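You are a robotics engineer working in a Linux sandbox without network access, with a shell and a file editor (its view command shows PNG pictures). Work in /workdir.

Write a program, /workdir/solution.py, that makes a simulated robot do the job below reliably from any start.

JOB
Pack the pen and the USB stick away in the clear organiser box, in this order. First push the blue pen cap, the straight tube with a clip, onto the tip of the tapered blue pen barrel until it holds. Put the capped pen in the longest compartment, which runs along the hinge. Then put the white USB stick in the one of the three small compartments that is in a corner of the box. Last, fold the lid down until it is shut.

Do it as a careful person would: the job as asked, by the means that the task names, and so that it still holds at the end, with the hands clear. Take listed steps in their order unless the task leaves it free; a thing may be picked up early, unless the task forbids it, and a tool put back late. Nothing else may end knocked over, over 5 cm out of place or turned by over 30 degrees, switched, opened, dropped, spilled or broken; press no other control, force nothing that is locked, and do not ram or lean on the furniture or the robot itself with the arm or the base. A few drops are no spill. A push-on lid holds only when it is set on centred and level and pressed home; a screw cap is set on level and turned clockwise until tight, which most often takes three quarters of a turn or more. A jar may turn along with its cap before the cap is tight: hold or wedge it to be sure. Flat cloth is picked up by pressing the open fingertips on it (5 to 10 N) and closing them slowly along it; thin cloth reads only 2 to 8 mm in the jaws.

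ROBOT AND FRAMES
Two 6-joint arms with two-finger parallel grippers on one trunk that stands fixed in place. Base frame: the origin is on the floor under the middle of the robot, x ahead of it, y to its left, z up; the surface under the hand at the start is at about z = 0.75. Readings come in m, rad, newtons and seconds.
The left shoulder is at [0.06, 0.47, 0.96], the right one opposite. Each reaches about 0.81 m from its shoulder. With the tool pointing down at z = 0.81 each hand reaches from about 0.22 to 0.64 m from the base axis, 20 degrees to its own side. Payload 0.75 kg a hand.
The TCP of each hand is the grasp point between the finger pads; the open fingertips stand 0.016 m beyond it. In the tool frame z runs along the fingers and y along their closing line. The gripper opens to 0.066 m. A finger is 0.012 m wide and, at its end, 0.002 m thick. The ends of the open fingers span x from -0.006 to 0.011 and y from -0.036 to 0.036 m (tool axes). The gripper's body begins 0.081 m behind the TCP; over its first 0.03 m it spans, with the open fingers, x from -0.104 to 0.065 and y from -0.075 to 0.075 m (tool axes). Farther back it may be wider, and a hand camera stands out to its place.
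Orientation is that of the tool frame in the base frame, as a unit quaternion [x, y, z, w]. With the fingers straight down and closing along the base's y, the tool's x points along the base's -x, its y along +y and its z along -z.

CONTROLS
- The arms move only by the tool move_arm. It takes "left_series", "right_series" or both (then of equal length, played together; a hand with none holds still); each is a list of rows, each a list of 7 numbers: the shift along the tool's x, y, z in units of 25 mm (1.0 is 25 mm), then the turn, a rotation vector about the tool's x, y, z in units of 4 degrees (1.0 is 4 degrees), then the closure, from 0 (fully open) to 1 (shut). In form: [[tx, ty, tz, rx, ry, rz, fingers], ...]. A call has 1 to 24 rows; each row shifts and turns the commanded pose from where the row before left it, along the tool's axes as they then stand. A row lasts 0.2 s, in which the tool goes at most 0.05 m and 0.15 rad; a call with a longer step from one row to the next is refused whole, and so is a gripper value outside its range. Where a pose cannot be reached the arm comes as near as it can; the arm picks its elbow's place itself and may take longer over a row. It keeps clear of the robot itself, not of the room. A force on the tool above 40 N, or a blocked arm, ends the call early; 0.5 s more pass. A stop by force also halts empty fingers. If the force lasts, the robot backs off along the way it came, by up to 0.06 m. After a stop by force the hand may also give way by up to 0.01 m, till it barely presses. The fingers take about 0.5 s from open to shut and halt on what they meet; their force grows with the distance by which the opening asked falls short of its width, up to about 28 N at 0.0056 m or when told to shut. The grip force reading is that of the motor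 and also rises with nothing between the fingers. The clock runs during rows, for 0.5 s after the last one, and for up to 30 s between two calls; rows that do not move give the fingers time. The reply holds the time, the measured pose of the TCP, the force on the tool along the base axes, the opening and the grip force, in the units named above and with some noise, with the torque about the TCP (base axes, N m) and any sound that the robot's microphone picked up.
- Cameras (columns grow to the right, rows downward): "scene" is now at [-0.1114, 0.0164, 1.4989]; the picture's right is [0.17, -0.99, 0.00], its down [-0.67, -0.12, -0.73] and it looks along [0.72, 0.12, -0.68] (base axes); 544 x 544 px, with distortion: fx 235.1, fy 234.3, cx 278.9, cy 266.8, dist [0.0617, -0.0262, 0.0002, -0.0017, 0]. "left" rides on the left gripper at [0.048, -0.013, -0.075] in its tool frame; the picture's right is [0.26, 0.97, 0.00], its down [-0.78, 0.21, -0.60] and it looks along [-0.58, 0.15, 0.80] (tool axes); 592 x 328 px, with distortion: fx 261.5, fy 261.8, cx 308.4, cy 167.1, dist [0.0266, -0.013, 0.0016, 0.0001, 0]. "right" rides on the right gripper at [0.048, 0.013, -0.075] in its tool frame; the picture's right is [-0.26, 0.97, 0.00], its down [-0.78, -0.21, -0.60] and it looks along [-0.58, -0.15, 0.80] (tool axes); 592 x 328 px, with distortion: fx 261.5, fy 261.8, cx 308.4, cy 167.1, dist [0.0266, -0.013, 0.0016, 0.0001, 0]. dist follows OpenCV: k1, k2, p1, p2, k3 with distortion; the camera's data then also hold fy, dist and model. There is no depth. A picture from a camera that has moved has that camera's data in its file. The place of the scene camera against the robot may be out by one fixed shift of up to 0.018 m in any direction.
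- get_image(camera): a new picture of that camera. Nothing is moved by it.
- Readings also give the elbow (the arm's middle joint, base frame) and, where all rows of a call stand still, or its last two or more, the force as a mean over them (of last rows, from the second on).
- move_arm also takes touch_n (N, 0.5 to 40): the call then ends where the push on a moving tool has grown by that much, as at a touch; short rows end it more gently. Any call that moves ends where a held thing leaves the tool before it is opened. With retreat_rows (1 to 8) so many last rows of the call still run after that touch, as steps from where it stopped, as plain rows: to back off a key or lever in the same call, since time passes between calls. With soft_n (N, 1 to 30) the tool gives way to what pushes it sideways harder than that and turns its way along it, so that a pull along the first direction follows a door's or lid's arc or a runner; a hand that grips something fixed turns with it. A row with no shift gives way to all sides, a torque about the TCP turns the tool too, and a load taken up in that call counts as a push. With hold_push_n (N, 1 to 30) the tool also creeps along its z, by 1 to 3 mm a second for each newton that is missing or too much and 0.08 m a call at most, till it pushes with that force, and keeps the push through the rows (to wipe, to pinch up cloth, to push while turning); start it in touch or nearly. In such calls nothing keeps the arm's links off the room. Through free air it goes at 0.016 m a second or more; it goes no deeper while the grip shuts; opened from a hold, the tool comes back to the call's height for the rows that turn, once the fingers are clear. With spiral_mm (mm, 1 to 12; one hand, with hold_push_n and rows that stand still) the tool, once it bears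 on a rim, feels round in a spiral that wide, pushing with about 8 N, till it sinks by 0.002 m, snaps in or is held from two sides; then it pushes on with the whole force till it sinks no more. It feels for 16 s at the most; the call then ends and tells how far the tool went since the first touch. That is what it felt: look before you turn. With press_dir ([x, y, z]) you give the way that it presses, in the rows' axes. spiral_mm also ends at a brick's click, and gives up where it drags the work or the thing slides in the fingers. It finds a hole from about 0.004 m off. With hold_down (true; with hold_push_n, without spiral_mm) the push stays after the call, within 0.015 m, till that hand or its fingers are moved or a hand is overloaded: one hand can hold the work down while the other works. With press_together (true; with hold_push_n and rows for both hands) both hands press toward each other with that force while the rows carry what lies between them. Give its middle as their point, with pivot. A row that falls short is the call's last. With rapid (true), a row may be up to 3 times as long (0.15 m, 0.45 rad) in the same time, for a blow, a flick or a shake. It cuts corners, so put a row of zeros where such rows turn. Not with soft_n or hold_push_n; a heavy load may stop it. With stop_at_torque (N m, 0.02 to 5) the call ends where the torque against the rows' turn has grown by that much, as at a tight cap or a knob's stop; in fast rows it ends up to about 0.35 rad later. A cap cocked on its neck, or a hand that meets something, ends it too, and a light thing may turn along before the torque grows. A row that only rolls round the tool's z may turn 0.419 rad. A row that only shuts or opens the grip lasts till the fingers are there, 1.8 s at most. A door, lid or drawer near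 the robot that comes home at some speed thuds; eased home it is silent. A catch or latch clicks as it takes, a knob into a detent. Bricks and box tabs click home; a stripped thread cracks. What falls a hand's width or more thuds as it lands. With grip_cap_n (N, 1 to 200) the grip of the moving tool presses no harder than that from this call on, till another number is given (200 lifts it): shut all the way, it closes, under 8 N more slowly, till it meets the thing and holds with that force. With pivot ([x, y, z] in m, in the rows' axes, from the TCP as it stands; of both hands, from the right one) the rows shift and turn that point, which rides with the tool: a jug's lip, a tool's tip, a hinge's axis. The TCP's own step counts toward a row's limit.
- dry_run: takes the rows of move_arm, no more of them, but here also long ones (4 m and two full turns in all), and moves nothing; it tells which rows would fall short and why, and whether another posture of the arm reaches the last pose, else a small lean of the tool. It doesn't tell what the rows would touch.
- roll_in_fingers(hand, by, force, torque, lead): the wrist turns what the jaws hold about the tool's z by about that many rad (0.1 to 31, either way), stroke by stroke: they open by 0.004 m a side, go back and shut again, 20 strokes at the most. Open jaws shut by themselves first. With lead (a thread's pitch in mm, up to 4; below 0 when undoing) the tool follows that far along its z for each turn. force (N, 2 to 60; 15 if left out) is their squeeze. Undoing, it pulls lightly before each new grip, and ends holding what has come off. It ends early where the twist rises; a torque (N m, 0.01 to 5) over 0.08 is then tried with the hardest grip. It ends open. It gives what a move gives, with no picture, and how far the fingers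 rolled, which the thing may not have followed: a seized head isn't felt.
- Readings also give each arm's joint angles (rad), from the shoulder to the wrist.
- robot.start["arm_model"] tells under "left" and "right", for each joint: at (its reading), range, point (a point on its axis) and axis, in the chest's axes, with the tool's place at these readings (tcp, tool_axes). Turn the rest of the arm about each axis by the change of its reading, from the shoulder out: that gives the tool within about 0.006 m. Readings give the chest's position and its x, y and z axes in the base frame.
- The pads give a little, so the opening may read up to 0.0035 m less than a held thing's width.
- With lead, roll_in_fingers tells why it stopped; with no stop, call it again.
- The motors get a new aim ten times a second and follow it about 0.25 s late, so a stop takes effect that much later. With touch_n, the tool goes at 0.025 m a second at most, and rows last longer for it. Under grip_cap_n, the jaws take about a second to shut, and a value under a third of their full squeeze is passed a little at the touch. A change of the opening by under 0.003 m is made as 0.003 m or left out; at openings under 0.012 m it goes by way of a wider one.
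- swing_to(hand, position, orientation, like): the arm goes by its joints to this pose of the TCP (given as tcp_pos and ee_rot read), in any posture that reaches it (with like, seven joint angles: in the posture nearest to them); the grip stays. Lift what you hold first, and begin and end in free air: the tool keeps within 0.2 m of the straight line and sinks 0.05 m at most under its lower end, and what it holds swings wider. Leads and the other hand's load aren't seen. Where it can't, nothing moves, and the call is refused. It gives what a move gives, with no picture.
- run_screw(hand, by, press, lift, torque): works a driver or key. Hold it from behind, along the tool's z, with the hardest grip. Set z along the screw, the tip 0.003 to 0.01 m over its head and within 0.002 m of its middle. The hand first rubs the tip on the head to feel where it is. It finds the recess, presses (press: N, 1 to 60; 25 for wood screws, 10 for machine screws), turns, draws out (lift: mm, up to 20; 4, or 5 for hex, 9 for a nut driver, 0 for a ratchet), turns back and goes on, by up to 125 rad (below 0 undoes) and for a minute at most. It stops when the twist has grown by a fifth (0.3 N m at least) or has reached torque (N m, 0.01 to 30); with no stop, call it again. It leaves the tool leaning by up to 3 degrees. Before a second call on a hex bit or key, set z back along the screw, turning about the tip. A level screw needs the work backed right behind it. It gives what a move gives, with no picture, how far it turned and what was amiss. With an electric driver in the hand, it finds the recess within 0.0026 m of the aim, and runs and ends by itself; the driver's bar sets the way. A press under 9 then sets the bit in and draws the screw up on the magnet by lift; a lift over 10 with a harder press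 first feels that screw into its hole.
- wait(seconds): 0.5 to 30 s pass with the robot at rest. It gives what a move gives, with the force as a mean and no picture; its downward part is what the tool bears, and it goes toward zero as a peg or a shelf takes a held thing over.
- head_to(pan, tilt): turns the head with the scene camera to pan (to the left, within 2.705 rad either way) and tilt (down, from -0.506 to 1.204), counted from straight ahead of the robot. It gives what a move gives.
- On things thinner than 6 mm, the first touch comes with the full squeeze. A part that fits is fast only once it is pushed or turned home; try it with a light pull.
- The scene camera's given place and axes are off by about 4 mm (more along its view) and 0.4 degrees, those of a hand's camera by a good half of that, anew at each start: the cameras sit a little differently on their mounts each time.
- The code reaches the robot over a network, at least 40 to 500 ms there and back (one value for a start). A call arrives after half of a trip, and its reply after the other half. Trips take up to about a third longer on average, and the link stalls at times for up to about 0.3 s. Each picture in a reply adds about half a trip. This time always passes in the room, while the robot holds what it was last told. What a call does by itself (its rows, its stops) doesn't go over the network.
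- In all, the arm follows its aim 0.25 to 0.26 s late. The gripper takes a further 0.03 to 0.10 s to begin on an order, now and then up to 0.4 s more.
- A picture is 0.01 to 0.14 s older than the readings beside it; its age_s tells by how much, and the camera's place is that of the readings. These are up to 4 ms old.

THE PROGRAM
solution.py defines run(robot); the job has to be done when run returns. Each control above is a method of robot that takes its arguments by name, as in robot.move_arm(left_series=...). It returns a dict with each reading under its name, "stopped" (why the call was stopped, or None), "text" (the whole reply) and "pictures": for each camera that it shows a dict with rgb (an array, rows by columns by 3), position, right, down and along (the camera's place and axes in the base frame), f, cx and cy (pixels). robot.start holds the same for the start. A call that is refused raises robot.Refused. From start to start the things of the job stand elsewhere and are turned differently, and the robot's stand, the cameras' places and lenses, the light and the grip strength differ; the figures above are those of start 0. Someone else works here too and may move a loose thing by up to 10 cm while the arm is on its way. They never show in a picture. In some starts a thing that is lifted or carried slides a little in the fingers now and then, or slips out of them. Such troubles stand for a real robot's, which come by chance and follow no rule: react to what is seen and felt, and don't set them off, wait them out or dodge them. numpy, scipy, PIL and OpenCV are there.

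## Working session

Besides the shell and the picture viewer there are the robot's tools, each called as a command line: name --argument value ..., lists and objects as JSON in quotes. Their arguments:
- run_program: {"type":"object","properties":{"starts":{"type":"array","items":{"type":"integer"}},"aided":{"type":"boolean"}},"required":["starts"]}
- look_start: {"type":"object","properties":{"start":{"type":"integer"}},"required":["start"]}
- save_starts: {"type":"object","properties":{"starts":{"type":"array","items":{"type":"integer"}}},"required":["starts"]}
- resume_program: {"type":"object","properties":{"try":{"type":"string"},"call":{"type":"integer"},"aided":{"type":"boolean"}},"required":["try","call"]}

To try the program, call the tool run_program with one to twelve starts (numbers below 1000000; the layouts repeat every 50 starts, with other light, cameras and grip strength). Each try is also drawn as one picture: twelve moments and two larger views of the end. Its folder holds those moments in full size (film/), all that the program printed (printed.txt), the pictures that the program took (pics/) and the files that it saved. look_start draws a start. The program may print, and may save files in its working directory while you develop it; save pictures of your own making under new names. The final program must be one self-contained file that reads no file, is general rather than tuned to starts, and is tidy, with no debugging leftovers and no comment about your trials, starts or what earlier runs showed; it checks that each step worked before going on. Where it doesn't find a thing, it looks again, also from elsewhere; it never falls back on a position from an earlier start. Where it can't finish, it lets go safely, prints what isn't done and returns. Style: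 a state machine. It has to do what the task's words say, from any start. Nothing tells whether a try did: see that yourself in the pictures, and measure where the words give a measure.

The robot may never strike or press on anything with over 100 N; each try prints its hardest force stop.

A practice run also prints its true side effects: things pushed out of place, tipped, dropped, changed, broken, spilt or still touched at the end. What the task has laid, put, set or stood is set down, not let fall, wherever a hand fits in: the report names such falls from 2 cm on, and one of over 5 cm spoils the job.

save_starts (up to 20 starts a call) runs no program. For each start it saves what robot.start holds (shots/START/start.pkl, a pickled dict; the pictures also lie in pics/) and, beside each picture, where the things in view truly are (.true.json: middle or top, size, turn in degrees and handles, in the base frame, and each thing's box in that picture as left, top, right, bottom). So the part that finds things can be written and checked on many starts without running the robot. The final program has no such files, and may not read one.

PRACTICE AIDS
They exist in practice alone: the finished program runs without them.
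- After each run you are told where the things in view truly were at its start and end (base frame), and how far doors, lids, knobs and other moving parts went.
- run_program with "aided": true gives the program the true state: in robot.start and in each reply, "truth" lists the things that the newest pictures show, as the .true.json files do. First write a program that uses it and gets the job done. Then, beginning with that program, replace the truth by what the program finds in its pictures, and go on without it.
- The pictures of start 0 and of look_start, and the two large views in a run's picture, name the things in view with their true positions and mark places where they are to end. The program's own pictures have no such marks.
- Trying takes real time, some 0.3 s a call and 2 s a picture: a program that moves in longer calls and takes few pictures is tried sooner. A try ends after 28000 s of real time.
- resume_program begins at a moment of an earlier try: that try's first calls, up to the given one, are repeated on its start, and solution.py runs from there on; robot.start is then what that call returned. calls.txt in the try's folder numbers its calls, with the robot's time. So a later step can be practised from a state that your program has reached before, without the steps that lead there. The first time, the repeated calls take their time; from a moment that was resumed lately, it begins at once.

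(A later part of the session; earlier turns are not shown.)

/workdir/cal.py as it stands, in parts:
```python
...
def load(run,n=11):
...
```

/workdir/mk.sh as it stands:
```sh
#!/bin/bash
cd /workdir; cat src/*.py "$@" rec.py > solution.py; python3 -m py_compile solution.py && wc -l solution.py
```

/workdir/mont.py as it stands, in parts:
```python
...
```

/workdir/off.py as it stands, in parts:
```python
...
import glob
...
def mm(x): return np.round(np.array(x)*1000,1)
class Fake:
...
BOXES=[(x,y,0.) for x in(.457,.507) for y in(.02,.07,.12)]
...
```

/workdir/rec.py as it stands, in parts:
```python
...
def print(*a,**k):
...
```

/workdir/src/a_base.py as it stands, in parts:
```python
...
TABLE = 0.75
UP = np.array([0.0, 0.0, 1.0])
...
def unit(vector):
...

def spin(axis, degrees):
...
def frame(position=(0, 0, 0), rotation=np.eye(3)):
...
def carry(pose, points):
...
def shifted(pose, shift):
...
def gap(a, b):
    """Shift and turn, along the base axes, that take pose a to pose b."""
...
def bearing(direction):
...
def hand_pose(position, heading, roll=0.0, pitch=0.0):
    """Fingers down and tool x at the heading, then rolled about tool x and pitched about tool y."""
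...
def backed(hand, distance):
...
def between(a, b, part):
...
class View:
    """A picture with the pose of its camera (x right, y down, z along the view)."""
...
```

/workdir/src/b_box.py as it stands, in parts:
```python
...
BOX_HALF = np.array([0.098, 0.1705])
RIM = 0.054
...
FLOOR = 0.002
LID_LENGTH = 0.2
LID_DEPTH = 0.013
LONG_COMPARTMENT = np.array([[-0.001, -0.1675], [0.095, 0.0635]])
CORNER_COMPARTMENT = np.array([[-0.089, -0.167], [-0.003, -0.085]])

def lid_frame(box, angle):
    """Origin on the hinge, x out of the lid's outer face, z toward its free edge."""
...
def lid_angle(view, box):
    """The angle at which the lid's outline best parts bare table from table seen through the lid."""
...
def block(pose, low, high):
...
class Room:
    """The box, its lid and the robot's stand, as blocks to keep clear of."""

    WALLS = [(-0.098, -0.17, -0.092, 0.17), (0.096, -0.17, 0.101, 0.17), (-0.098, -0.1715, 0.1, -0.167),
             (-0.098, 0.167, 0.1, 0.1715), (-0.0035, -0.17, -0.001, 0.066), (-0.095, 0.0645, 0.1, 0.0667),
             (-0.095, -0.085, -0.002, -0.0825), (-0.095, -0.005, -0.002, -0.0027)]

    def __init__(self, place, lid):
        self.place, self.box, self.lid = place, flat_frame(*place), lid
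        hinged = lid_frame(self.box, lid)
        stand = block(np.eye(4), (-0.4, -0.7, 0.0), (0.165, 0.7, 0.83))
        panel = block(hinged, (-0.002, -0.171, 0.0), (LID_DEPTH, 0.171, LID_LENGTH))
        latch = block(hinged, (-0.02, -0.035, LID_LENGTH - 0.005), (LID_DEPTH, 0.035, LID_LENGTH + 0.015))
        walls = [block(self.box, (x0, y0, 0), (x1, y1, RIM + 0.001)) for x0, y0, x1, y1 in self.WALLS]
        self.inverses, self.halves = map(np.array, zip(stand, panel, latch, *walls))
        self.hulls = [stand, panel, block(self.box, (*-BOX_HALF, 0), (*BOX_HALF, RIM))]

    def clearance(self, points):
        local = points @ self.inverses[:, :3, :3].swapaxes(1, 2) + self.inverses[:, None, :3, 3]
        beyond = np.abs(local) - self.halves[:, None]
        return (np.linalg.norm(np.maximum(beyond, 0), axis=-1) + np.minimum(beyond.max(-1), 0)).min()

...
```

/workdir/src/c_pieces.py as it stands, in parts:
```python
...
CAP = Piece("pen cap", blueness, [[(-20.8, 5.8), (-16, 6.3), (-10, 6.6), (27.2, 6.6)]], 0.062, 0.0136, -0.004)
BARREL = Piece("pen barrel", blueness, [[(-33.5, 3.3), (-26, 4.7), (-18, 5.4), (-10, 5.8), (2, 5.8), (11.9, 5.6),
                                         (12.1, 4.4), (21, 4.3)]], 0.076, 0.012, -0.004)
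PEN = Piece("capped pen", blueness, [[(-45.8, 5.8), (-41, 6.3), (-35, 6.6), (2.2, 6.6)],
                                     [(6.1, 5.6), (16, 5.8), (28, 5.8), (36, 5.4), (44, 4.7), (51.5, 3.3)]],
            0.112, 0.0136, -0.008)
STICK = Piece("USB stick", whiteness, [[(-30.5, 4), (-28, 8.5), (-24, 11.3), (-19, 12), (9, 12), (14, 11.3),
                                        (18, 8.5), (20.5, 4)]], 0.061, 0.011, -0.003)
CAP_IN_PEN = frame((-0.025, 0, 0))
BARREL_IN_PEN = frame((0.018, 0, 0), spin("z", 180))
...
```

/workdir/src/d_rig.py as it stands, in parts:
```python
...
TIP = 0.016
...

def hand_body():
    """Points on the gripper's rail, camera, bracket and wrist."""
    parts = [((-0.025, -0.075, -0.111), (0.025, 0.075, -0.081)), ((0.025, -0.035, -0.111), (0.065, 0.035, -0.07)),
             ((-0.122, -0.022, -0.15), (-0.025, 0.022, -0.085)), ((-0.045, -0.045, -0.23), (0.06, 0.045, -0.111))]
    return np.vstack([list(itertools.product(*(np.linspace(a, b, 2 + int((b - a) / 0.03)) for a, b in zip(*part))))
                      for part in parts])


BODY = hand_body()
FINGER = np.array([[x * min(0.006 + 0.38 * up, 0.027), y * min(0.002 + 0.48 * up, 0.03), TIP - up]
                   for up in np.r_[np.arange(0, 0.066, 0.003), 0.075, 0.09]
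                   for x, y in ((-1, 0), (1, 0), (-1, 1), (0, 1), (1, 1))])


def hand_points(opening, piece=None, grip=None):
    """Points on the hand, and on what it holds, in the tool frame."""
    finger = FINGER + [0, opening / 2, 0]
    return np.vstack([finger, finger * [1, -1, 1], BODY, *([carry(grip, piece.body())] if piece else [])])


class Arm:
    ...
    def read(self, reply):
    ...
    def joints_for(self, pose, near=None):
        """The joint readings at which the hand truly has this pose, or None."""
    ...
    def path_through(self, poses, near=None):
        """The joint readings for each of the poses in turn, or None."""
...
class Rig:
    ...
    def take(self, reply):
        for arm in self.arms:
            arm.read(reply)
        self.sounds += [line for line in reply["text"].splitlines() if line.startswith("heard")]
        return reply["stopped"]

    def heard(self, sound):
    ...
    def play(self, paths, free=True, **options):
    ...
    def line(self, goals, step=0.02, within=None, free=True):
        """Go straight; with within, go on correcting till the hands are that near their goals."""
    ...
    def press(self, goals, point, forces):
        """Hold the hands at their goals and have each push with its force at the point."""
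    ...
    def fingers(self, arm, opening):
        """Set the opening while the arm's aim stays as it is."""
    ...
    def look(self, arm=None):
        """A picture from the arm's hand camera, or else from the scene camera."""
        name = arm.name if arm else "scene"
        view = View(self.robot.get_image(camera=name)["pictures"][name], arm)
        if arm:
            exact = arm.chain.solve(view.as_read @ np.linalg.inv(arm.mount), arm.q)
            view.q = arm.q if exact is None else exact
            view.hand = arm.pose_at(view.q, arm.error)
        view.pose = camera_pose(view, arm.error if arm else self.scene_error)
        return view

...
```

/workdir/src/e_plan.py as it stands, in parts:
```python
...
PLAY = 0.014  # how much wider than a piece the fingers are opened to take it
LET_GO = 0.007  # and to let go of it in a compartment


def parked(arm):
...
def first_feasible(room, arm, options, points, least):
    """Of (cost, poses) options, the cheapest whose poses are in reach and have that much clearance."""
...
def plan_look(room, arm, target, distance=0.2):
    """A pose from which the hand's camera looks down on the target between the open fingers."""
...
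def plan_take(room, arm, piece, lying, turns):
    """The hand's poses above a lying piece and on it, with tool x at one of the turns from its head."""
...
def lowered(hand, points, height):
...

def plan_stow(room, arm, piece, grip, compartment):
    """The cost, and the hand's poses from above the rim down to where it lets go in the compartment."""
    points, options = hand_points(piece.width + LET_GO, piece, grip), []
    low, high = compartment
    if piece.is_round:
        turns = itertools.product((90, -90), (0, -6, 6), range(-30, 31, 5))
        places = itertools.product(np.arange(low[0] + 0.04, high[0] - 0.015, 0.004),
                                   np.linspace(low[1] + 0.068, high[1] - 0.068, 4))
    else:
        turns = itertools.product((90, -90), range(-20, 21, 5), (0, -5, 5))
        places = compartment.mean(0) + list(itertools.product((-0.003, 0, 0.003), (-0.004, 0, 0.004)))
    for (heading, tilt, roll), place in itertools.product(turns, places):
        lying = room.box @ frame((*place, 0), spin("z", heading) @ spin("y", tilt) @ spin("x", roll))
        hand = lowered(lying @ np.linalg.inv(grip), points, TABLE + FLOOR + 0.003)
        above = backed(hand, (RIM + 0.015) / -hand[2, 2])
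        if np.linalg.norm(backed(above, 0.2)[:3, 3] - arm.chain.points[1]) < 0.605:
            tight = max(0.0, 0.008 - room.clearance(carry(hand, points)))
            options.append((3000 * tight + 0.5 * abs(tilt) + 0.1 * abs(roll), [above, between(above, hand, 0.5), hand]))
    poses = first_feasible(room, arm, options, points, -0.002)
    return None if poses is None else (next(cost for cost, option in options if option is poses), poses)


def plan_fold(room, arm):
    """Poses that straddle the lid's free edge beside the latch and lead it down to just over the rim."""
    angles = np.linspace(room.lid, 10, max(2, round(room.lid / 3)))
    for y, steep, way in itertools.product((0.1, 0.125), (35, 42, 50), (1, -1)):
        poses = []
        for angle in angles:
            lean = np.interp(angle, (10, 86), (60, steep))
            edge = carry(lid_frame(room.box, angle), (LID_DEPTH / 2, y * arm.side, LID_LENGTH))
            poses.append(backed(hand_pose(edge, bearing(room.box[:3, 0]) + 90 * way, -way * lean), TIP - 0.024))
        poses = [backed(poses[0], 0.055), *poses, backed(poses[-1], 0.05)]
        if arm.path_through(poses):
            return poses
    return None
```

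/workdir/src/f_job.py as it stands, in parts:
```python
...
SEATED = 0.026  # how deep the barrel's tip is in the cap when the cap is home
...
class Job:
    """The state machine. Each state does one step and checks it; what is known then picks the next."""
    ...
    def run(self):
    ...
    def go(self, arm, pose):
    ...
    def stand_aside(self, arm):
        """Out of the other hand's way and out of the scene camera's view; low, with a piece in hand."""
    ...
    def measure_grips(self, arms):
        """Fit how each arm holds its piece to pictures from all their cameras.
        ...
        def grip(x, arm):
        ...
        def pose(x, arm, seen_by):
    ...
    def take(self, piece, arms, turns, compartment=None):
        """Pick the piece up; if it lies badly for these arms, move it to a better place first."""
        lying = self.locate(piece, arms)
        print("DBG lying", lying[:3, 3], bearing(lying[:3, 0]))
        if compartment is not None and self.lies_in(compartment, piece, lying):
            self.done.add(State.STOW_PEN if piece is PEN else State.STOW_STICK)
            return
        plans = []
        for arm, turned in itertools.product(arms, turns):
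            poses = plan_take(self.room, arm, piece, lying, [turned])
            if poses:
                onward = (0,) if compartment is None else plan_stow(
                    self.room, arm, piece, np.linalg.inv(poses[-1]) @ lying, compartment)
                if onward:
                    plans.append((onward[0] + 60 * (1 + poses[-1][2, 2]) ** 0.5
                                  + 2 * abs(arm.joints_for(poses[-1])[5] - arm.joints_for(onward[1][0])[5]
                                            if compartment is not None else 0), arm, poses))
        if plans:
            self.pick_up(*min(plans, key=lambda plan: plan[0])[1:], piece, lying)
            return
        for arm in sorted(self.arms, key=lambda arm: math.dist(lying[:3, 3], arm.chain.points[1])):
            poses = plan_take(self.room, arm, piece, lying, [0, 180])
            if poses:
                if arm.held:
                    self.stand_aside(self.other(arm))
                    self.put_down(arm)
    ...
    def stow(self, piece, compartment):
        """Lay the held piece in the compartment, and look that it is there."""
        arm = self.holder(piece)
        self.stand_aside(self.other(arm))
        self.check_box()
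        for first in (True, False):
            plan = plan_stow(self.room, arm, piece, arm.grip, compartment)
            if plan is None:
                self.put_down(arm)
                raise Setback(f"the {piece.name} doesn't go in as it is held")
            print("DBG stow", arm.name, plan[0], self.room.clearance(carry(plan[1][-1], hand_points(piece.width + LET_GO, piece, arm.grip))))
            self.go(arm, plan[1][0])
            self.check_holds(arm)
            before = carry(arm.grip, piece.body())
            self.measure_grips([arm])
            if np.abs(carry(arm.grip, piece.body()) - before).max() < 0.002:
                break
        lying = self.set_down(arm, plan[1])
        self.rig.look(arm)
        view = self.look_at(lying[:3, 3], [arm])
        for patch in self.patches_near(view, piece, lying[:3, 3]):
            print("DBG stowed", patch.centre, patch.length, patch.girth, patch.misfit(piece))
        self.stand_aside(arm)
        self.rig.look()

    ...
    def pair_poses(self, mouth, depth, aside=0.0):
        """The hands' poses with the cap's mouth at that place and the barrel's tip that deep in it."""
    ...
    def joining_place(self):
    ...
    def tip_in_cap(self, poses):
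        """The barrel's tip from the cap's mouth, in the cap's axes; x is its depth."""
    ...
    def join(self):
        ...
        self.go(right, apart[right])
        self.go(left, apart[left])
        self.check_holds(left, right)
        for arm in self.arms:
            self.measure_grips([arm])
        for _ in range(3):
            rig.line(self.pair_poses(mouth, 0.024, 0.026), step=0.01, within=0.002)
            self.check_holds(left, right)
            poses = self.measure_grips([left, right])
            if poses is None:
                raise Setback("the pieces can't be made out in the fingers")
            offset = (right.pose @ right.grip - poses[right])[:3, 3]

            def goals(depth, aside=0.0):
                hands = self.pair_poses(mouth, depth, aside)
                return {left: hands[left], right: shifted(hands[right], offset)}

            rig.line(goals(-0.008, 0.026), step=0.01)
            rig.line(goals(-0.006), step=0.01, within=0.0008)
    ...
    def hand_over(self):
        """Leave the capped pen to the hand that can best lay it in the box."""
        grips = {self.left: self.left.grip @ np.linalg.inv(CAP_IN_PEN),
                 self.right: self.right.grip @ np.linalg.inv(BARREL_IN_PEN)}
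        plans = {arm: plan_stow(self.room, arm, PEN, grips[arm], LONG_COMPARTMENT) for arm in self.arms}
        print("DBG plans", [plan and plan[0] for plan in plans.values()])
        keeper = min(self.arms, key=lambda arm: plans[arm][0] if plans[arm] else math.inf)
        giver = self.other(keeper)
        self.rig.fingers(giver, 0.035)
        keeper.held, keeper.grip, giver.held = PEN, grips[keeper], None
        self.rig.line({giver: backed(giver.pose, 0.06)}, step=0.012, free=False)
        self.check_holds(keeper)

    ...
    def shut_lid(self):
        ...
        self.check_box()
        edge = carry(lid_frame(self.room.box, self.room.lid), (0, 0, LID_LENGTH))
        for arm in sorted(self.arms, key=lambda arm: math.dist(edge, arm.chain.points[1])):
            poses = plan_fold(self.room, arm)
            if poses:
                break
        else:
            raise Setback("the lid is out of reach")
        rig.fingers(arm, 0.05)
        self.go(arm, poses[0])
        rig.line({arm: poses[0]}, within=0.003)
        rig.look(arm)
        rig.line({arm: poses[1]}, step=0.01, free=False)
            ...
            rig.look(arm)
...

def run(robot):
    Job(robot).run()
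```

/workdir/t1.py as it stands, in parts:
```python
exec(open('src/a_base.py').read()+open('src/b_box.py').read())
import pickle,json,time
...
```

```bash
cd /workdir; python3 - <<'E'
s=open('src/b_box.py').read()
a=s.index('        hinged = lid_frame(self.box, lid)'); b=s.index('    def clearance')
s=s[:a]+'''        hinged = lid_frame(self.box, lid)
        stand = block(np.eye(4), (-0.4, -0.7, 0.0), (0.165, 0.7, 0.83))
        walls = [block(self.box, (x0, y0, 0), (x1, y1, RIM + 0.001)) for x0, y0, x1, y1 in self.WALLS]
        guard = [block(hinged, (x, y0, z0), (0.05, y1, z1)) for x, y0, y1, z0, z1 in self.LID_GUARD]
        self.inverses, self.halves = map(np.array, zip(stand, *walls, *guard))
        self.hulls = [stand, block(self.box, (*-BOX_HALF, 0), (*BOX_HALF, RIM)),
                      block(hinged, (0, -BOX_HALF[1], 0), (LID_DEPTH, BOX_HALF[1], LID_LENGTH))]

'''+s[b:]
s=s.replace('''(-0.095, -0.005, -0.002, -0.0027)]
''','''(-0.095, -0.005, -0.002, -0.0027)]
    # The upright lid topples at a touch, so its face, side rims and latch edge are padded.
    LID_GUARD = [(0.0, -0.17, 0.17, 0.0, 0.2), (-0.01, -0.18, -0.155, 0.0, 0.2), (-0.01, 0.155, 0.18, 0.0, 0.2),
                 (-0.02, -0.18, 0.18, 0.185, 0.222)]
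''')
open('src/b_box.py','w').write(s)

s=open('src/d_rig.py').read()
a=s.index('def hand_body'); b=s.index('def hand_points')
s=s[:a]+'''def hand_body():
    """Points on the edges of the gripper's rail, camera, bracket and wrist."""
    parts = [((-0.024, -0.075, -0.1), (0.022, 0.075, -0.074)), ((0.022, -0.035, -0.1), (0.067, 0.035, -0.07)),
             ((-0.122, -0.028, -0.15), (-0.024, 0.028, -0.085)), ((-0.04, -0.035, -0.23), (0.035, 0.035, -0.1))]
    return np.vstack([np.linspace(a, b, 2 + int(math.dist(a, b) / 0.012)) for part in parts
                      for a, b in itertools.combinations(itertools.product(*zip(*part)), 2)
                      if np.count_nonzero(np.subtract(a, b)) == 1])


BODY = hand_body()
FINGER = np.array([[x * min(0.006 + 0.38 * up, 0.028), y * min(0.002 + 0.48 * up, 0.028), TIP - up]
                   for up in np.arange(0, 0.09, 0.003) for x, y in ((-1, 0), (1, 0), (-1, 1), (0, 1), (1, 1))])


'''+s[b:]
s=s.replace('''        self.sounds += [line for line in reply["text"].splitlines() if line.startswith("heard")]
        return reply["stopped"]
''','''        return self.listen(reply)["stopped"]

    def listen(self, reply):
        self.sounds += [line for line in reply["text"].splitlines() if line.startswith("heard")]
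        return reply
''').replace('View(self.robot.get_image(camera=name)["pictures"]','View(self.listen(self.robot.get_image(camera=name))["pictures"]')
open('src/d_rig.py','w').write(s)

s=open('src/e_plan.py').read()
a=s.index('def plan_stow'); b=s.index('def plan_fold')
s=s[:a]+'''def plan_stow(room, arm, piece, grip, compartment, start):
    """The cost, and the hand's poses from above the rim down to where it lets go in the compartment."""
    points, options = hand_points(piece.width + LET_GO, piece, grip), []
    low, high = compartment
    if piece.is_round:
        turns = itertools.product((90, -90), (0, -6, 6), (-32, -28, -24, -20, 20, 24, 28, 32))
        places = list(itertools.product(np.arange(low[0] + 0.051, high[0] - 0.015, 0.003),
                                        np.linspace(low[1] + 0.075, high[1] - 0.075, 3)))
    else:
        turns = itertools.product((90, -90), range(-20, 21, 5), (0, -5, 5))
        places = compartment.mean(0) + list(itertools.product((-0.003, 0, 0.003), (-0.004, 0, 0.004)))
    for heading, tilt, roll in turns:
        lying = room.box @ frame(rotation=spin("z", heading) @ spin("y", tilt) @ spin("x", roll))
        centred = lowered(lying @ np.linalg.inv(grip), points, TABLE + FLOOR)
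        swing = np.linalg.norm(gap(start, centred)[3:])
        for place, height in itertools.product(places, (0.003, 0.008)):
            hand = shifted(centred, room.box[:3, :3] @ [*place, height])
            above = backed(hand, (RIM + 0.015) / -hand[2, 2])
            stretch = max(math.dist(backed(pose, 0.2)[:3, 3], arm.chain.points[1]) for pose in (hand, above))
            if stretch < 0.6 and hand[2, 2] < -0.7:
                tight = max(0.0, 0.007 - room.clearance(carry(hand, points)))
                cost = 4000 * tight + 1000 * height + 0.5 * abs(tilt) + 0.1 * abs(roll) + 2 * swing
                options.append((cost + 300 * max(0.0, stretch - 0.57), [above, between(above, hand, 0.5), hand]))
    poses = first_feasible(room, arm, options, points, -0.001)
    return None if poses is None else (next(cost for cost, option in options if option is poses), poses)


'''+s[b:]
open('src/e_plan.py','w').write(s)

s=open('src/f_job.py').read()
a=s.index('        plans = []\n        for arm, turned'); b=s.index('        if plans:')
s=s[:a]+'''        plans = []
        for arm, turned in itertools.product(arms, turns):
            poses = plan_take(self.room, arm, piece, lying, [turned])
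            if poses and compartment is None:
                plans.append((0, arm, poses))
            elif poses:
                onward = plan_stow(self.room, arm, piece, np.linalg.inv(poses[-1]) @ lying, compartment, poses[-1])
                if onward:
                    plans.append((onward[0] + 20 * math.acos(min(1.0, -poses[-1][2, 2])), arm, poses))
'''+s[b:]
s=s.replace("plan_stow(self.room, arm, piece, arm.grip, compartment)","plan_stow(self.room, arm, piece, arm.grip, compartment, arm.pose)")
s=s.replace("grips[arm], LONG_COMPARTMENT)","grips[arm], LONG_COMPARTMENT, arm.pose)")
s=s.replace('''        poses = self.measure_grips([left, right])
        print("DBG seated", poses and self.tip_in_cap(poses))
''','')
open('src/f_job.py','w').write(s)
E
cat > t8.py <<'E'
from off import *
import json,time
job=Job(Fake(0)); L,R=job.arms; print(len(BODY),len(FINGER))
for b in BOXES:
    room=job.room=Room(np.array(b),86); out=[]; t0=time.time()
    for arm,P,lying in((L,CAP,frame((b[0]-.198,b[1]+.08,.7568))),(R,BARREL,frame((b[0]-.167,b[1]-.07,.756),spin('z',180)))):
        lk=plan_look(room,arm,lying[:3,3]); ps=plan_take(room,arm,P,lying,[0]); 
        out.append((lk is not None and round(np.degrees(np.arccos(unit(carry(lk,arm.mount[:3,3])-lying[:3,3])[2]))),ps and ps[-1][:3,2].round(2)))
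        arm.held=P; arm.grip=np.linalg.inv(ps[-1])@lying
    m=job.joining_place(); print(b,out,m); H=job.pair_poses(m,SEATED)
    for arm,g in((L,L.grip@np.linalg.inv(CAP_IN_PEN)),(R,R.grip@np.linalg.inv(BARREL_IN_PEN))):
        p=plan_stow(room,arm,PEN,g,LONG_COMPARTMENT,H[arm])
        print('   ',arm.name,p and (round(p[0],1),p[1][-1][:3,2].round(2),mm(carry(np.linalg.inv(room.box)@p[1][-1]@g,[0,0,0])),mm([room.clearance(carry(h,hand_points(PEN.width+LET_GO,PEN,g))) for h in p[1]]),arm.joints_for(p[1][0])))
    print('   t',time.time()-t0)
for n in range(0,30,3):
    T={t['name']:t for t in json.load(open(f'shots/{n}/pics/000_scene.true.json'))['things']}
    room=Room(np.r_[T['organiser box']['centre'][:2],0],86); u=T['wide USB stick']; lying=frame((*u['centre'][:2],.7555),spin('z',u['yaw'])); out=[]
    for turned in(0,180):
        ps=plan_take(room,R,STICK,lying,[turned])
        if not ps: out.append(None); continue
        g=np.linalg.inv(ps[-1])@lying; p=plan_stow(room,R,STICK,g,CORNER_COMPARTMENT,ps[-1])
        out.append((round(np.degrees(np.arccos(-ps[-1][2,2]))),float(mm(room.clearance(carry(ps[-1],hand_points(.038))))),p and (round(p[0]),float(mm(room.clearance(carry(p[1][-1],hand_points(.031,STICK,g))))),mm(carry(np.linalg.inv(room.box)@p[1][-1]@g,[0,0,0])).tolist())))
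    print(n,out)
E
python3 t8.py
```

```text
356 150
(0.457, 0.02, 0.0) [(6, array([ 0., -0., -1.])), (6, array([ 0.,  0., -1.]))] [0.265 0.04  0.82 ]
    left (np.float64(24.2), array([ 0.47,  0.  , -0.88]), array([ 65. , -11.5,  21.4]), array([31.3, 15.3,  4.6]), array([ 0.9232,  0.8119,  1.0915, -0.4669,  0.9805,  2.7057]))
    right (np.float64(17.6), array([ 0.53,  0.  , -0.85]), array([ 74. , -92.5,  16.2]), array([29.2, 11.7,  5. ]), array([ 0.8703,  0.6554,  1.4314, -0.6183,  0.7726,  2.8293]))
   t 1.2235743999481201
(0.457, 0.07, 0.0) [(6, array([ 0., -0., -1.])), (6, array([ 0.,  0., -1.]))] [0.265 0.04  0.82 ]
    left (np.float64(15.9), array([ 0.53, -0.  , -0.85]), array([ 74. , -11.5,  16.9]), array([29.5, 11.9,  5.4]), array([ 0.9472,  0.831 ,  1.0969, -0.5602,  0.9451, -0.3519]))
    right (np.float64(17.6), array([ 0.53,  0.  , -0.85]), array([ 74. , -92.5,  16.2]), array([29.2, 11.7,  5. ]), array([ 0.9311,  0.7836,  1.1876, -0.5736,  0.8988,  2.8028]))
   t 1.349989891052246
(0.457, 0.12, 0.0) [(6, array([ 0., -0., -1.])), (6, array([ 0.,  0., -1.]))] [0.265 0.04  0.82 ]
    left (np.float64(15.9), array([ 0.53, -0.  , -0.85]), array([ 74. , -11.5,  16.9]), array([29.5, 11.9,  5.4]), array([ 0.8892,  0.6927,  1.3614, -0.6048,  0.8105, -0.3192]))
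    right (np.float64(29.4), array([ 0.53,  0.09, -0.84]), array([ 74. , -92.5,  19.1]), array([24.7, 10.1,  3.6]), array([ 0.9578,  0.8592,  1.0434, -0.5155,  0.8865,  2.8168]))
   t 1.4025523662567139
(0.507, 0.02, 0.0) [(6, array([ 0., -0., -1.])), (6, array([ 0.,  0., -1.]))] [0.28 0.04 0.82]
    left (np.float64(31.8), array([ 0.47, -0.09, -0.88]), array([ 68. , -11.5,  20. ]), array([26.1, 11.6,  3.4]), array([ 0.8186,  0.8769,  0.9855, -0.3657,  0.8959,  2.5892]))
    right (np.float64(17.6), array([ 0.53,  0.  , -0.85]), array([ 74. , -92.5,  16.2]), array([29.2, 11.7,  5. ]), array([ 0.7973,  0.7639,  1.2254, -0.5452,  0.8183,  2.6781]))
   t 0.8736517429351807
(0.507, 0.07, 0.0) [(6, array([ 0., -0., -1.])), (6, array([ 0.,  0., -1.]))] [0.28 0.04 0.82]
    left (np.float64(24.2), array([ 0.47,  0.  , -0.88]), array([ 65. , -11.5,  21.4]), array([31.3, 15.3,  4.6]), array([ 0.7924,  0.7919,  1.1296, -0.4363,  0.9103,  2.5788]))
    right (np.float64(26.7), array([ 0.53,  0.  , -0.85]), array([ 74. , -92.5,  21.2]), array([33.5, 15.9,  5.5]), array([ 0.8596,  0.9033,  0.9388, -0.5057,  0.975 ,  2.6485]))
   t 0.814408540725708
(0.507, 0.12, 0.0) [(6, array([ 0., -0., -1.])), (6, array([ 0.,  0., -1.]))] [0.28 0.04 0.82]
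    left (np.float64(15.9), array([ 0.53, -0.  , -0.85]), array([ 74. , -11.5,  16.9]), array([29.5, 11.9,  5.4]), array([ 0.8167,  0.8049,  1.1471, -0.5352,  0.8609, -0.4682]))
    right None
   t 1.0713379383087158
0 [(20, 10.0, (17, 6.5, [-43.0, -126.0, 20.6])), (20, 10.0, (17, 6.5, [-43.0, -126.0, 20.6]))]
3 [(0, 15.2, (19, 4.9, [-43.0, -130.0, 16.7])), (0, 15.2, (19, 4.9, [-43.0, -130.0, 16.7]))]
6 [(0, 37.5, (18, 4.9, [-43.0, -130.0, 16.7])), (0, 37.3, (18, 4.9, [-43.0, -130.0, 16.7]))]
9 [(0, 22.9, (17, 4.9, [-43.0, -130.0, 16.7])), (0, 22.9, (17, 4.9, [-43.0, -130.0, 16.7]))]
12 [(0, 80.8, (19, 4.9, [-43.0, -130.0, 16.7])), (0, 44.2, (19, 4.9, [-43.0, -130.0, 16.7]))]
15 [(0, 12.0, (17, 4.9, [-43.0, -130.0, 16.7])), (0, 12.0, (17, 4.9, [-43.0, -130.0, 16.7]))]
18 [(0, 45.2, (20, 4.9, [-43.0, -130.0, 16.7])), (0, 45.2, (20, 4.9, [-43.0, -130.0, 16.7]))]
21 [(0, 127.4, (19, 4.9, [-43.0, -130.0, 16.7])), (0, 98.8, (19, 4.9, [-43.0, -130.0, 16.7]))]
24 [(0, 25.0, (20, 4.9, [-43.0, -130.0, 16.7])), (0, 25.4, (20, 4.9, [-43.0, -130.0, 16.7]))]
27 [(0, 46.3, (18, 4.9, [-43.0, -130.0, 16.7])), (0, 46.5, (18, 4.9, [-43.0, -130.0, 16.7]))]
```

```bash
cd /workdir; python3 - <<'E'
s=open('src/e_plan.py').read()
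a=s.index('def plan_fold')
s=s[:a]+'''def plan_fold(room, arm):
    """Poses that straddle the lid's free edge beside the latch, lead it down on the lower finger, and slip out."""
    angles = np.linspace(room.lid, 4, max(2, round(room.lid / 3)))
    for steep, y, way in itertools.product((30, 37, 45), (0.1, 0.125), (1, -1)):
        poses = []
        for angle in angles:
            lean, depth = (np.interp(angle, (4, 86), ends) for ends in ((60, steep), (0.018, 0.042)))
            tip = carry(lid_frame(room.box, angle), (-0.007, y * arm.side, LID_LENGTH - depth))
            hand = hand_pose(tip, bearing(room.box[:3, 0]) + 90 * way, -way * lean)
            poses.append(hand @ frame((0, way * STRADDLE / 2, -TIP)))
        poses = [backed(poses[0], 0.07), *poses, shifted(poses[-1], -0.04 * room.box[:3, 0])]
        if arm.path_through(poses):
            return poses
    return None


def plan_press(room, arm):
    """Poses that bring the shut fingertips down onto the shut lid, near its free edge and beside the latch."""
    options = [(abs(turned) / 10 + abs(roll), [backed(hand, TIP + 0.05), backed(hand, TIP)])
               for turned, roll in itertools.product(range(-180, 180, 30), (0, -15, 15))
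               for hand in [hand_pose(carry(room.box, (-0.065, 0.035 - 0.08 * (arm.side < 0), SHUT_HEIGHT)),
                                      bearing(arm.pose[:3, 0]) + turned, roll)]]
    return first_feasible(room, arm, options, BODY, 0.01)
'''
s=s.replace('''LET_GO = 0.007  # and to let go of it in a compartment
''','''LET_GO = 0.007  # and to let go of it in a compartment
STRADDLE = 0.056  # the opening that takes the lid's edge loosely between the fingers
''')
open('src/e_plan.py','w').write(s)
s=open('src/b_box.py').read()
s=s.replace("LID_DEPTH = 0.013\n","LID_DEPTH = 0.013\nSHUT_HEIGHT = 0.064\n")
open('src/b_box.py','w').write(s)
s=open('src/f_job.py').read()
a=s.index('        rig.fingers(arm, 0.05)'); b=s.index('def run(robot)')
s=s[:a]+'''        rig.fingers(arm, STRADDLE)
        self.go(arm, poses[0])
        rig.line({arm: poses[0]}, within=0.002)
        rig.look(arm)
        rig.line({arm: poses[1]}, step=0.01, free=False)
        for first in range(2, len(poses) - 1, 5):
            rig.look(arm)
            rig.look()
            rig.play({arm: arm.path_through(poses[first:min(first + 5, len(poses) - 1)], arm.q)}, free=False)
            print("DBG fold", (gap(poses[min(first + 4, len(poses) - 2)], arm.pose) * 1000).round(1), arm.force)
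        rig.line({arm: poses[-2]}, within=0.002, free=False)
        rig.look(arm)
        rig.look()
        rig.line({arm: poses[-1]}, step=0.003, free=False)
        rig.look(arm)
        rig.line({arm: shifted(arm.pose, 0.07 * UP)})
        self.room = Room(self.room.place, 0)
        rig.fingers(arm, 0.004)
        above, on = plan_press(self.room, arm)
        self.go(arm, above)
        rig.look(arm)
        rig.line({arm: backed(on, 0.008)}, step=0.01, within=0.002)
        rig.line({arm: backed(on, -0.003)}, step=0.003, free=False)
        print("DBG on lid", (gap(on, arm.pose) * 1000).round(1), arm.force)
        rig.press({arm: backed(on, -0.003)}, on[:3, 3], {arm: -8 * UP})
        print("DBG on lid", (gap(on, arm.pose) * 1000).round(1), arm.force)
        rig.look(arm)
        rig.line({arm: above}, step=0.01, free=False)
        self.stand_aside(arm)
        print("DBG lid", lid_angle(rig.look(), self.room.box))


'''+s[b:]
open('src/f_job.py','w').write(s)
E
cat > t15.py <<'E'
from off import *
job=Job(Fake(0))
for b in BOXES:
    room=Room(np.array(b),86)
    for arm in job.arms:
        f=plan_fold(room,arm)
        if f:
            P=hand_points(STRADDLE); loc=carry(np.linalg.inv(lid_frame(room.box,86))@f[1],[(0,-STRADDLE/2,TIP),(0,STRADDLE/2,TIP)])
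            print(b,arm.name,f[1][:3,2].round(2),mm(loc).tolist(),mm(room.clearance(carry(f[0],P))),mm([Room(np.array(b),120).clearance(carry(p,P)) for p in f[-3:]]),plan_press(Room(np.array(b),0),arm) is not None)
        else: print(b,arm.name,None)
E
python3 t15.py; ./mk.sh
```

```text
(0.457, 0.02, 0.0) left [ 0.5  -0.   -0.87] [[-7.0, 100.0, 158.0], [43.3, 100.0, 182.5]] 17.7 [12.5  3.  20.4] True
(0.457, 0.02, 0.0) right [ 0.5   0.   -0.87] [[43.3, -100.0, 182.5], [-7.0, -100.0, 158.0]] 17.7 [12.5  3.  20.4] True
(0.457, 0.07, 0.0) left [ 0.5  -0.   -0.87] [[-7.0, 100.0, 158.0], [43.3, 100.0, 182.5]] 17.7 [12.5  3.  20.4] True
(0.457, 0.07, 0.0) right [ 0.6  0.  -0.8] [[40.0, -125.0, 188.5], [-7.0, -125.0, 158.0]] 25.1 [12.4  3.  20.4] True
(0.457, 0.12, 0.0) left [ 0.5  -0.   -0.87] [[-7.0, 100.0, 158.0], [43.3, 100.0, 182.5]] 17.7 [12.5  3.  20.4] True
(0.457, 0.12, 0.0) right None
(0.507, 0.02, 0.0) left [ 0.5  -0.   -0.87] [[-7.0, 125.0, 158.0], [43.3, 125.0, 182.5]] 17.7 [12.5  3.  20.4] True
(0.507, 0.02, 0.0) right [ 0.6  0.  -0.8] [[40.0, -125.0, 188.5], [-7.0, -125.0, 158.0]] 25.1 [12.4  3.  20.4] True
(0.507, 0.07, 0.0) left [ 0.5  -0.   -0.87] [[-7.0, 100.0, 158.0], [43.3, 100.0, 182.5]] 17.7 [12.5  3.  20.4] True
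(0.507, 0.07, 0.0) right None
(0.507, 0.12, 0.0) left [ 0.5  -0.   -0.87] [[-7.0, 100.0, 158.0], [43.3, 100.0, 182.5]] 17.7 [12.5  3.  20.4] True
(0.507, 0.12, 0.0) right None
1507 solution.py
```

run_program --starts '[2,3,4]'

```text
start 2: the program ran to its end; ended at 276 s after 203 calls; force stops 0; side effects: none; picture: runs/014_start2/film.png
truly, at the start (base frame, m): pen barrel middle [0.29, 0.0, 0.756], turned -90.0 degrees; organiser's long back compartment top [0.504, 0.018, 0.752], turned -90.0 degrees; wide USB stick middle [0.276, -0.175, 0.755], turned -149.0 degrees; organiser's right small compartment top [0.411, -0.056, 0.752], turned -90.0 degrees; organiser lid middle [0.564, 0.07, 0.904], turned to 86.0 degrees (shut 0.0, open 191.0); organiser latch middle [0.543, 0.07, 1.01], turned to 26.0 degrees (shut 0.0, open 80.0); pen cap middle [0.259, 0.15, 0.758], turned -90.0 degrees; organiser box middle [0.457, 0.07, 0.777], turned -90.0 degrees
truly, at the end (base frame, m): pen barrel middle [0.526, -0.029, 0.759], turned -175.0 degrees; wide USB stick middle [0.407, -0.047, 0.757], turned -85.0 degrees; organiser's right small compartment top [0.407, -0.052, 0.752], turned -88.0 degrees; organiser lid middle [0.451, 0.076, 0.813], turned to -0.0 degrees (shut 0.0, open 191.0); organiser latch middle [0.344, 0.071, 0.8], turned to 26.0 degrees (shut 0.0, open 80.0); organiser box middle [0.448, 0.076, 0.777], turned -88.0 degrees
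truly, parts that move: organiser lid turns from 0 (shut) to 191 (open) degrees: 86 at the start, -0 to 86.3 on the way, -0 at the end; organiser latch turns from 0 (shut) to 80 (open) degrees: 26 at the start, 26 to 26 on the way, 26 at the end
[98] TEXT heard: snap
[189] TEXT heard: thud
[203] Done: the capped pen and the USB stick are in their compartments and the lid is shut.

start 3: the program ran to its end; ended at 475 s after 414 calls; force stops 0; side effects: none; picture: runs/014_start3/film.png
truly, at the start (base frame, m): pen barrel middle [0.29, 0.0, 0.756], turned -90.0 degrees; organiser's long back compartment top [0.504, 0.018, 0.752], turned -90.0 degrees; wide USB stick middle [0.347, -0.149, 0.755], turned 31.0 degrees; organiser's right small compartment top [0.411, -0.056, 0.752], turned -90.0 degrees; organiser lid middle [0.564, 0.07, 0.904], turned to 86.0 degrees (shut 0.0, open 191.0); organiser latch middle [0.543, 0.07, 1.01], turned to 26.0 degrees (shut 0.0, open 80.0); pen cap middle [0.259, 0.15, 0.758], turned -90.0 degrees; organiser box middle [0.457, 0.07, 0.777], turned -90.0 degrees
truly, at the end (base frame, m): pen barrel middle [0.26, -0.029, 0.756], turned -90.0 degrees; organiser's long back compartment top [0.504, 0.018, 0.752], turned -90.0 degrees; wide USB stick middle [0.347, -0.149, 0.755], turned 31.0 degrees; organiser's right small compartment top [0.411, -0.056, 0.752], turned -90.0 degrees; organiser lid middle [0.564, 0.07, 0.904], turned to 86.0 degrees (shut 0.0, open 191.0); pen cap middle [0.24, 0.118, 0.758], turned -86.0 degrees; organiser box middle [0.457, 0.07, 0.777], turned -90.0 degrees
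truly, parts that move: organiser lid turns from 0 (shut) to 191 (open) degrees: 86 at the start, 86 to 86 on the way, 86 at the end; organiser latch turns from 0 (shut) to 80 (open) degrees: 26 at the start, 26 to 26 on the way, 26 at the end
[108] Setback: the tip caught on the cap's mouth.
[167] Setback: the tip missed the cap's mouth.
[222] Setback: the tip caught on the cap's mouth.
[262] Setback: a straight move is out of reach.
[271] Setback: a straight move is out of reach.
[328] Setback: the tip missed the cap's mouth.
[388] Setback: the tip missed the cap's mouth.
[414] Not done: push the cap onto the barrel; put the pen in the long compartment; put the USB stick in the corner compartment; shut the lid.

start 4: the program ran to its end; ended at 861 s after 502 calls; force stops 3, the hardest at 40 N; side effects: none; picture: runs/014_start4/film.png
truly, at the start (base frame, m): pen barrel middle [0.29, 0.05, 0.756], turned -90.0 degrees; organiser's long back compartment top [0.504, 0.068, 0.752], turned -90.0 degrees; wide USB stick middle [0.395, -0.116, 0.755], turned 65.0 degrees; organiser's right small compartment top [0.411, -0.006, 0.752], turned -90.0 degrees; organiser lid middle [0.564, 0.12, 0.904], turned to 86.0 degrees (shut 0.0, open 191.0); organiser latch middle [0.543, 0.12, 1.01], turned to 26.0 degrees (shut 0.0, open 80.0); pen cap middle [0.259, 0.2, 0.758], turned -90.0 degrees; organiser box middle [0.457, 0.12, 0.777], turned -90.0 degrees
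truly, at the end (base frame, m): pen barrel middle [0.198, 0.439, 0.756], turned -160.0 degrees; organiser's long back compartment top [0.515, 0.051, 0.752], turned -88.0 degrees; wide USB stick middle [0.395, -0.116, 0.755], turned 65.0 degrees; organiser's right small compartment top [0.424, -0.027, 0.752], turned -88.0 degrees; organiser lid middle [0.57, 0.105, 0.904], turned to 84.9 degrees (shut 0.0, open 191.0); pen cap middle [0.238, 0.12, 0.758], turned -91.0 degrees; organiser box middle [0.465, 0.101, 0.777], turned -88.0 degrees
truly, parts that move: organiser lid turns from 0 (shut) to 191 (open) degrees: 86 at the start, 84.9 to 86 on the way, 84.9 at the end; organiser latch turns from 0 (shut) to 80 (open) degrees: 26 at the start, 26 to 26 on the way, 26 at the end; battery spring slides from 0 (shut) to 3 (open) mm: -0 at the start, -0 to -0 on the way, -0 at the end
 the hardest at 40 N
[496] TEXT stops so far: 3, the hardest at 40 N
[497] TEXT stops so far: 3, the hardest at 40 N
[498] TEXT stops so far: 3, the hardest at 40 N
[499] Setback: the pen barrel is not to be found.
[500] TEXT stops so far: 3, the hardest at 40 N
[501] TEXT stops so far: 3, the hardest at 40 N
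[502] TEXT stops so far: 3, the hardest at 40 N
[502] Not done: push the cap onto the barrel; put the pen in the long compartment; put the USB stick in the corner compartment; shut the lid.
```

```bash
cd /workdir; ls runs
```

```text
003_start0
004_start0
004_start5
005_start0
006_start9
007_start0
008_start0
009_start0
010_start1
011_start1
012_start1
013_start1
014_start2
014_start3
014_start4
replay
```

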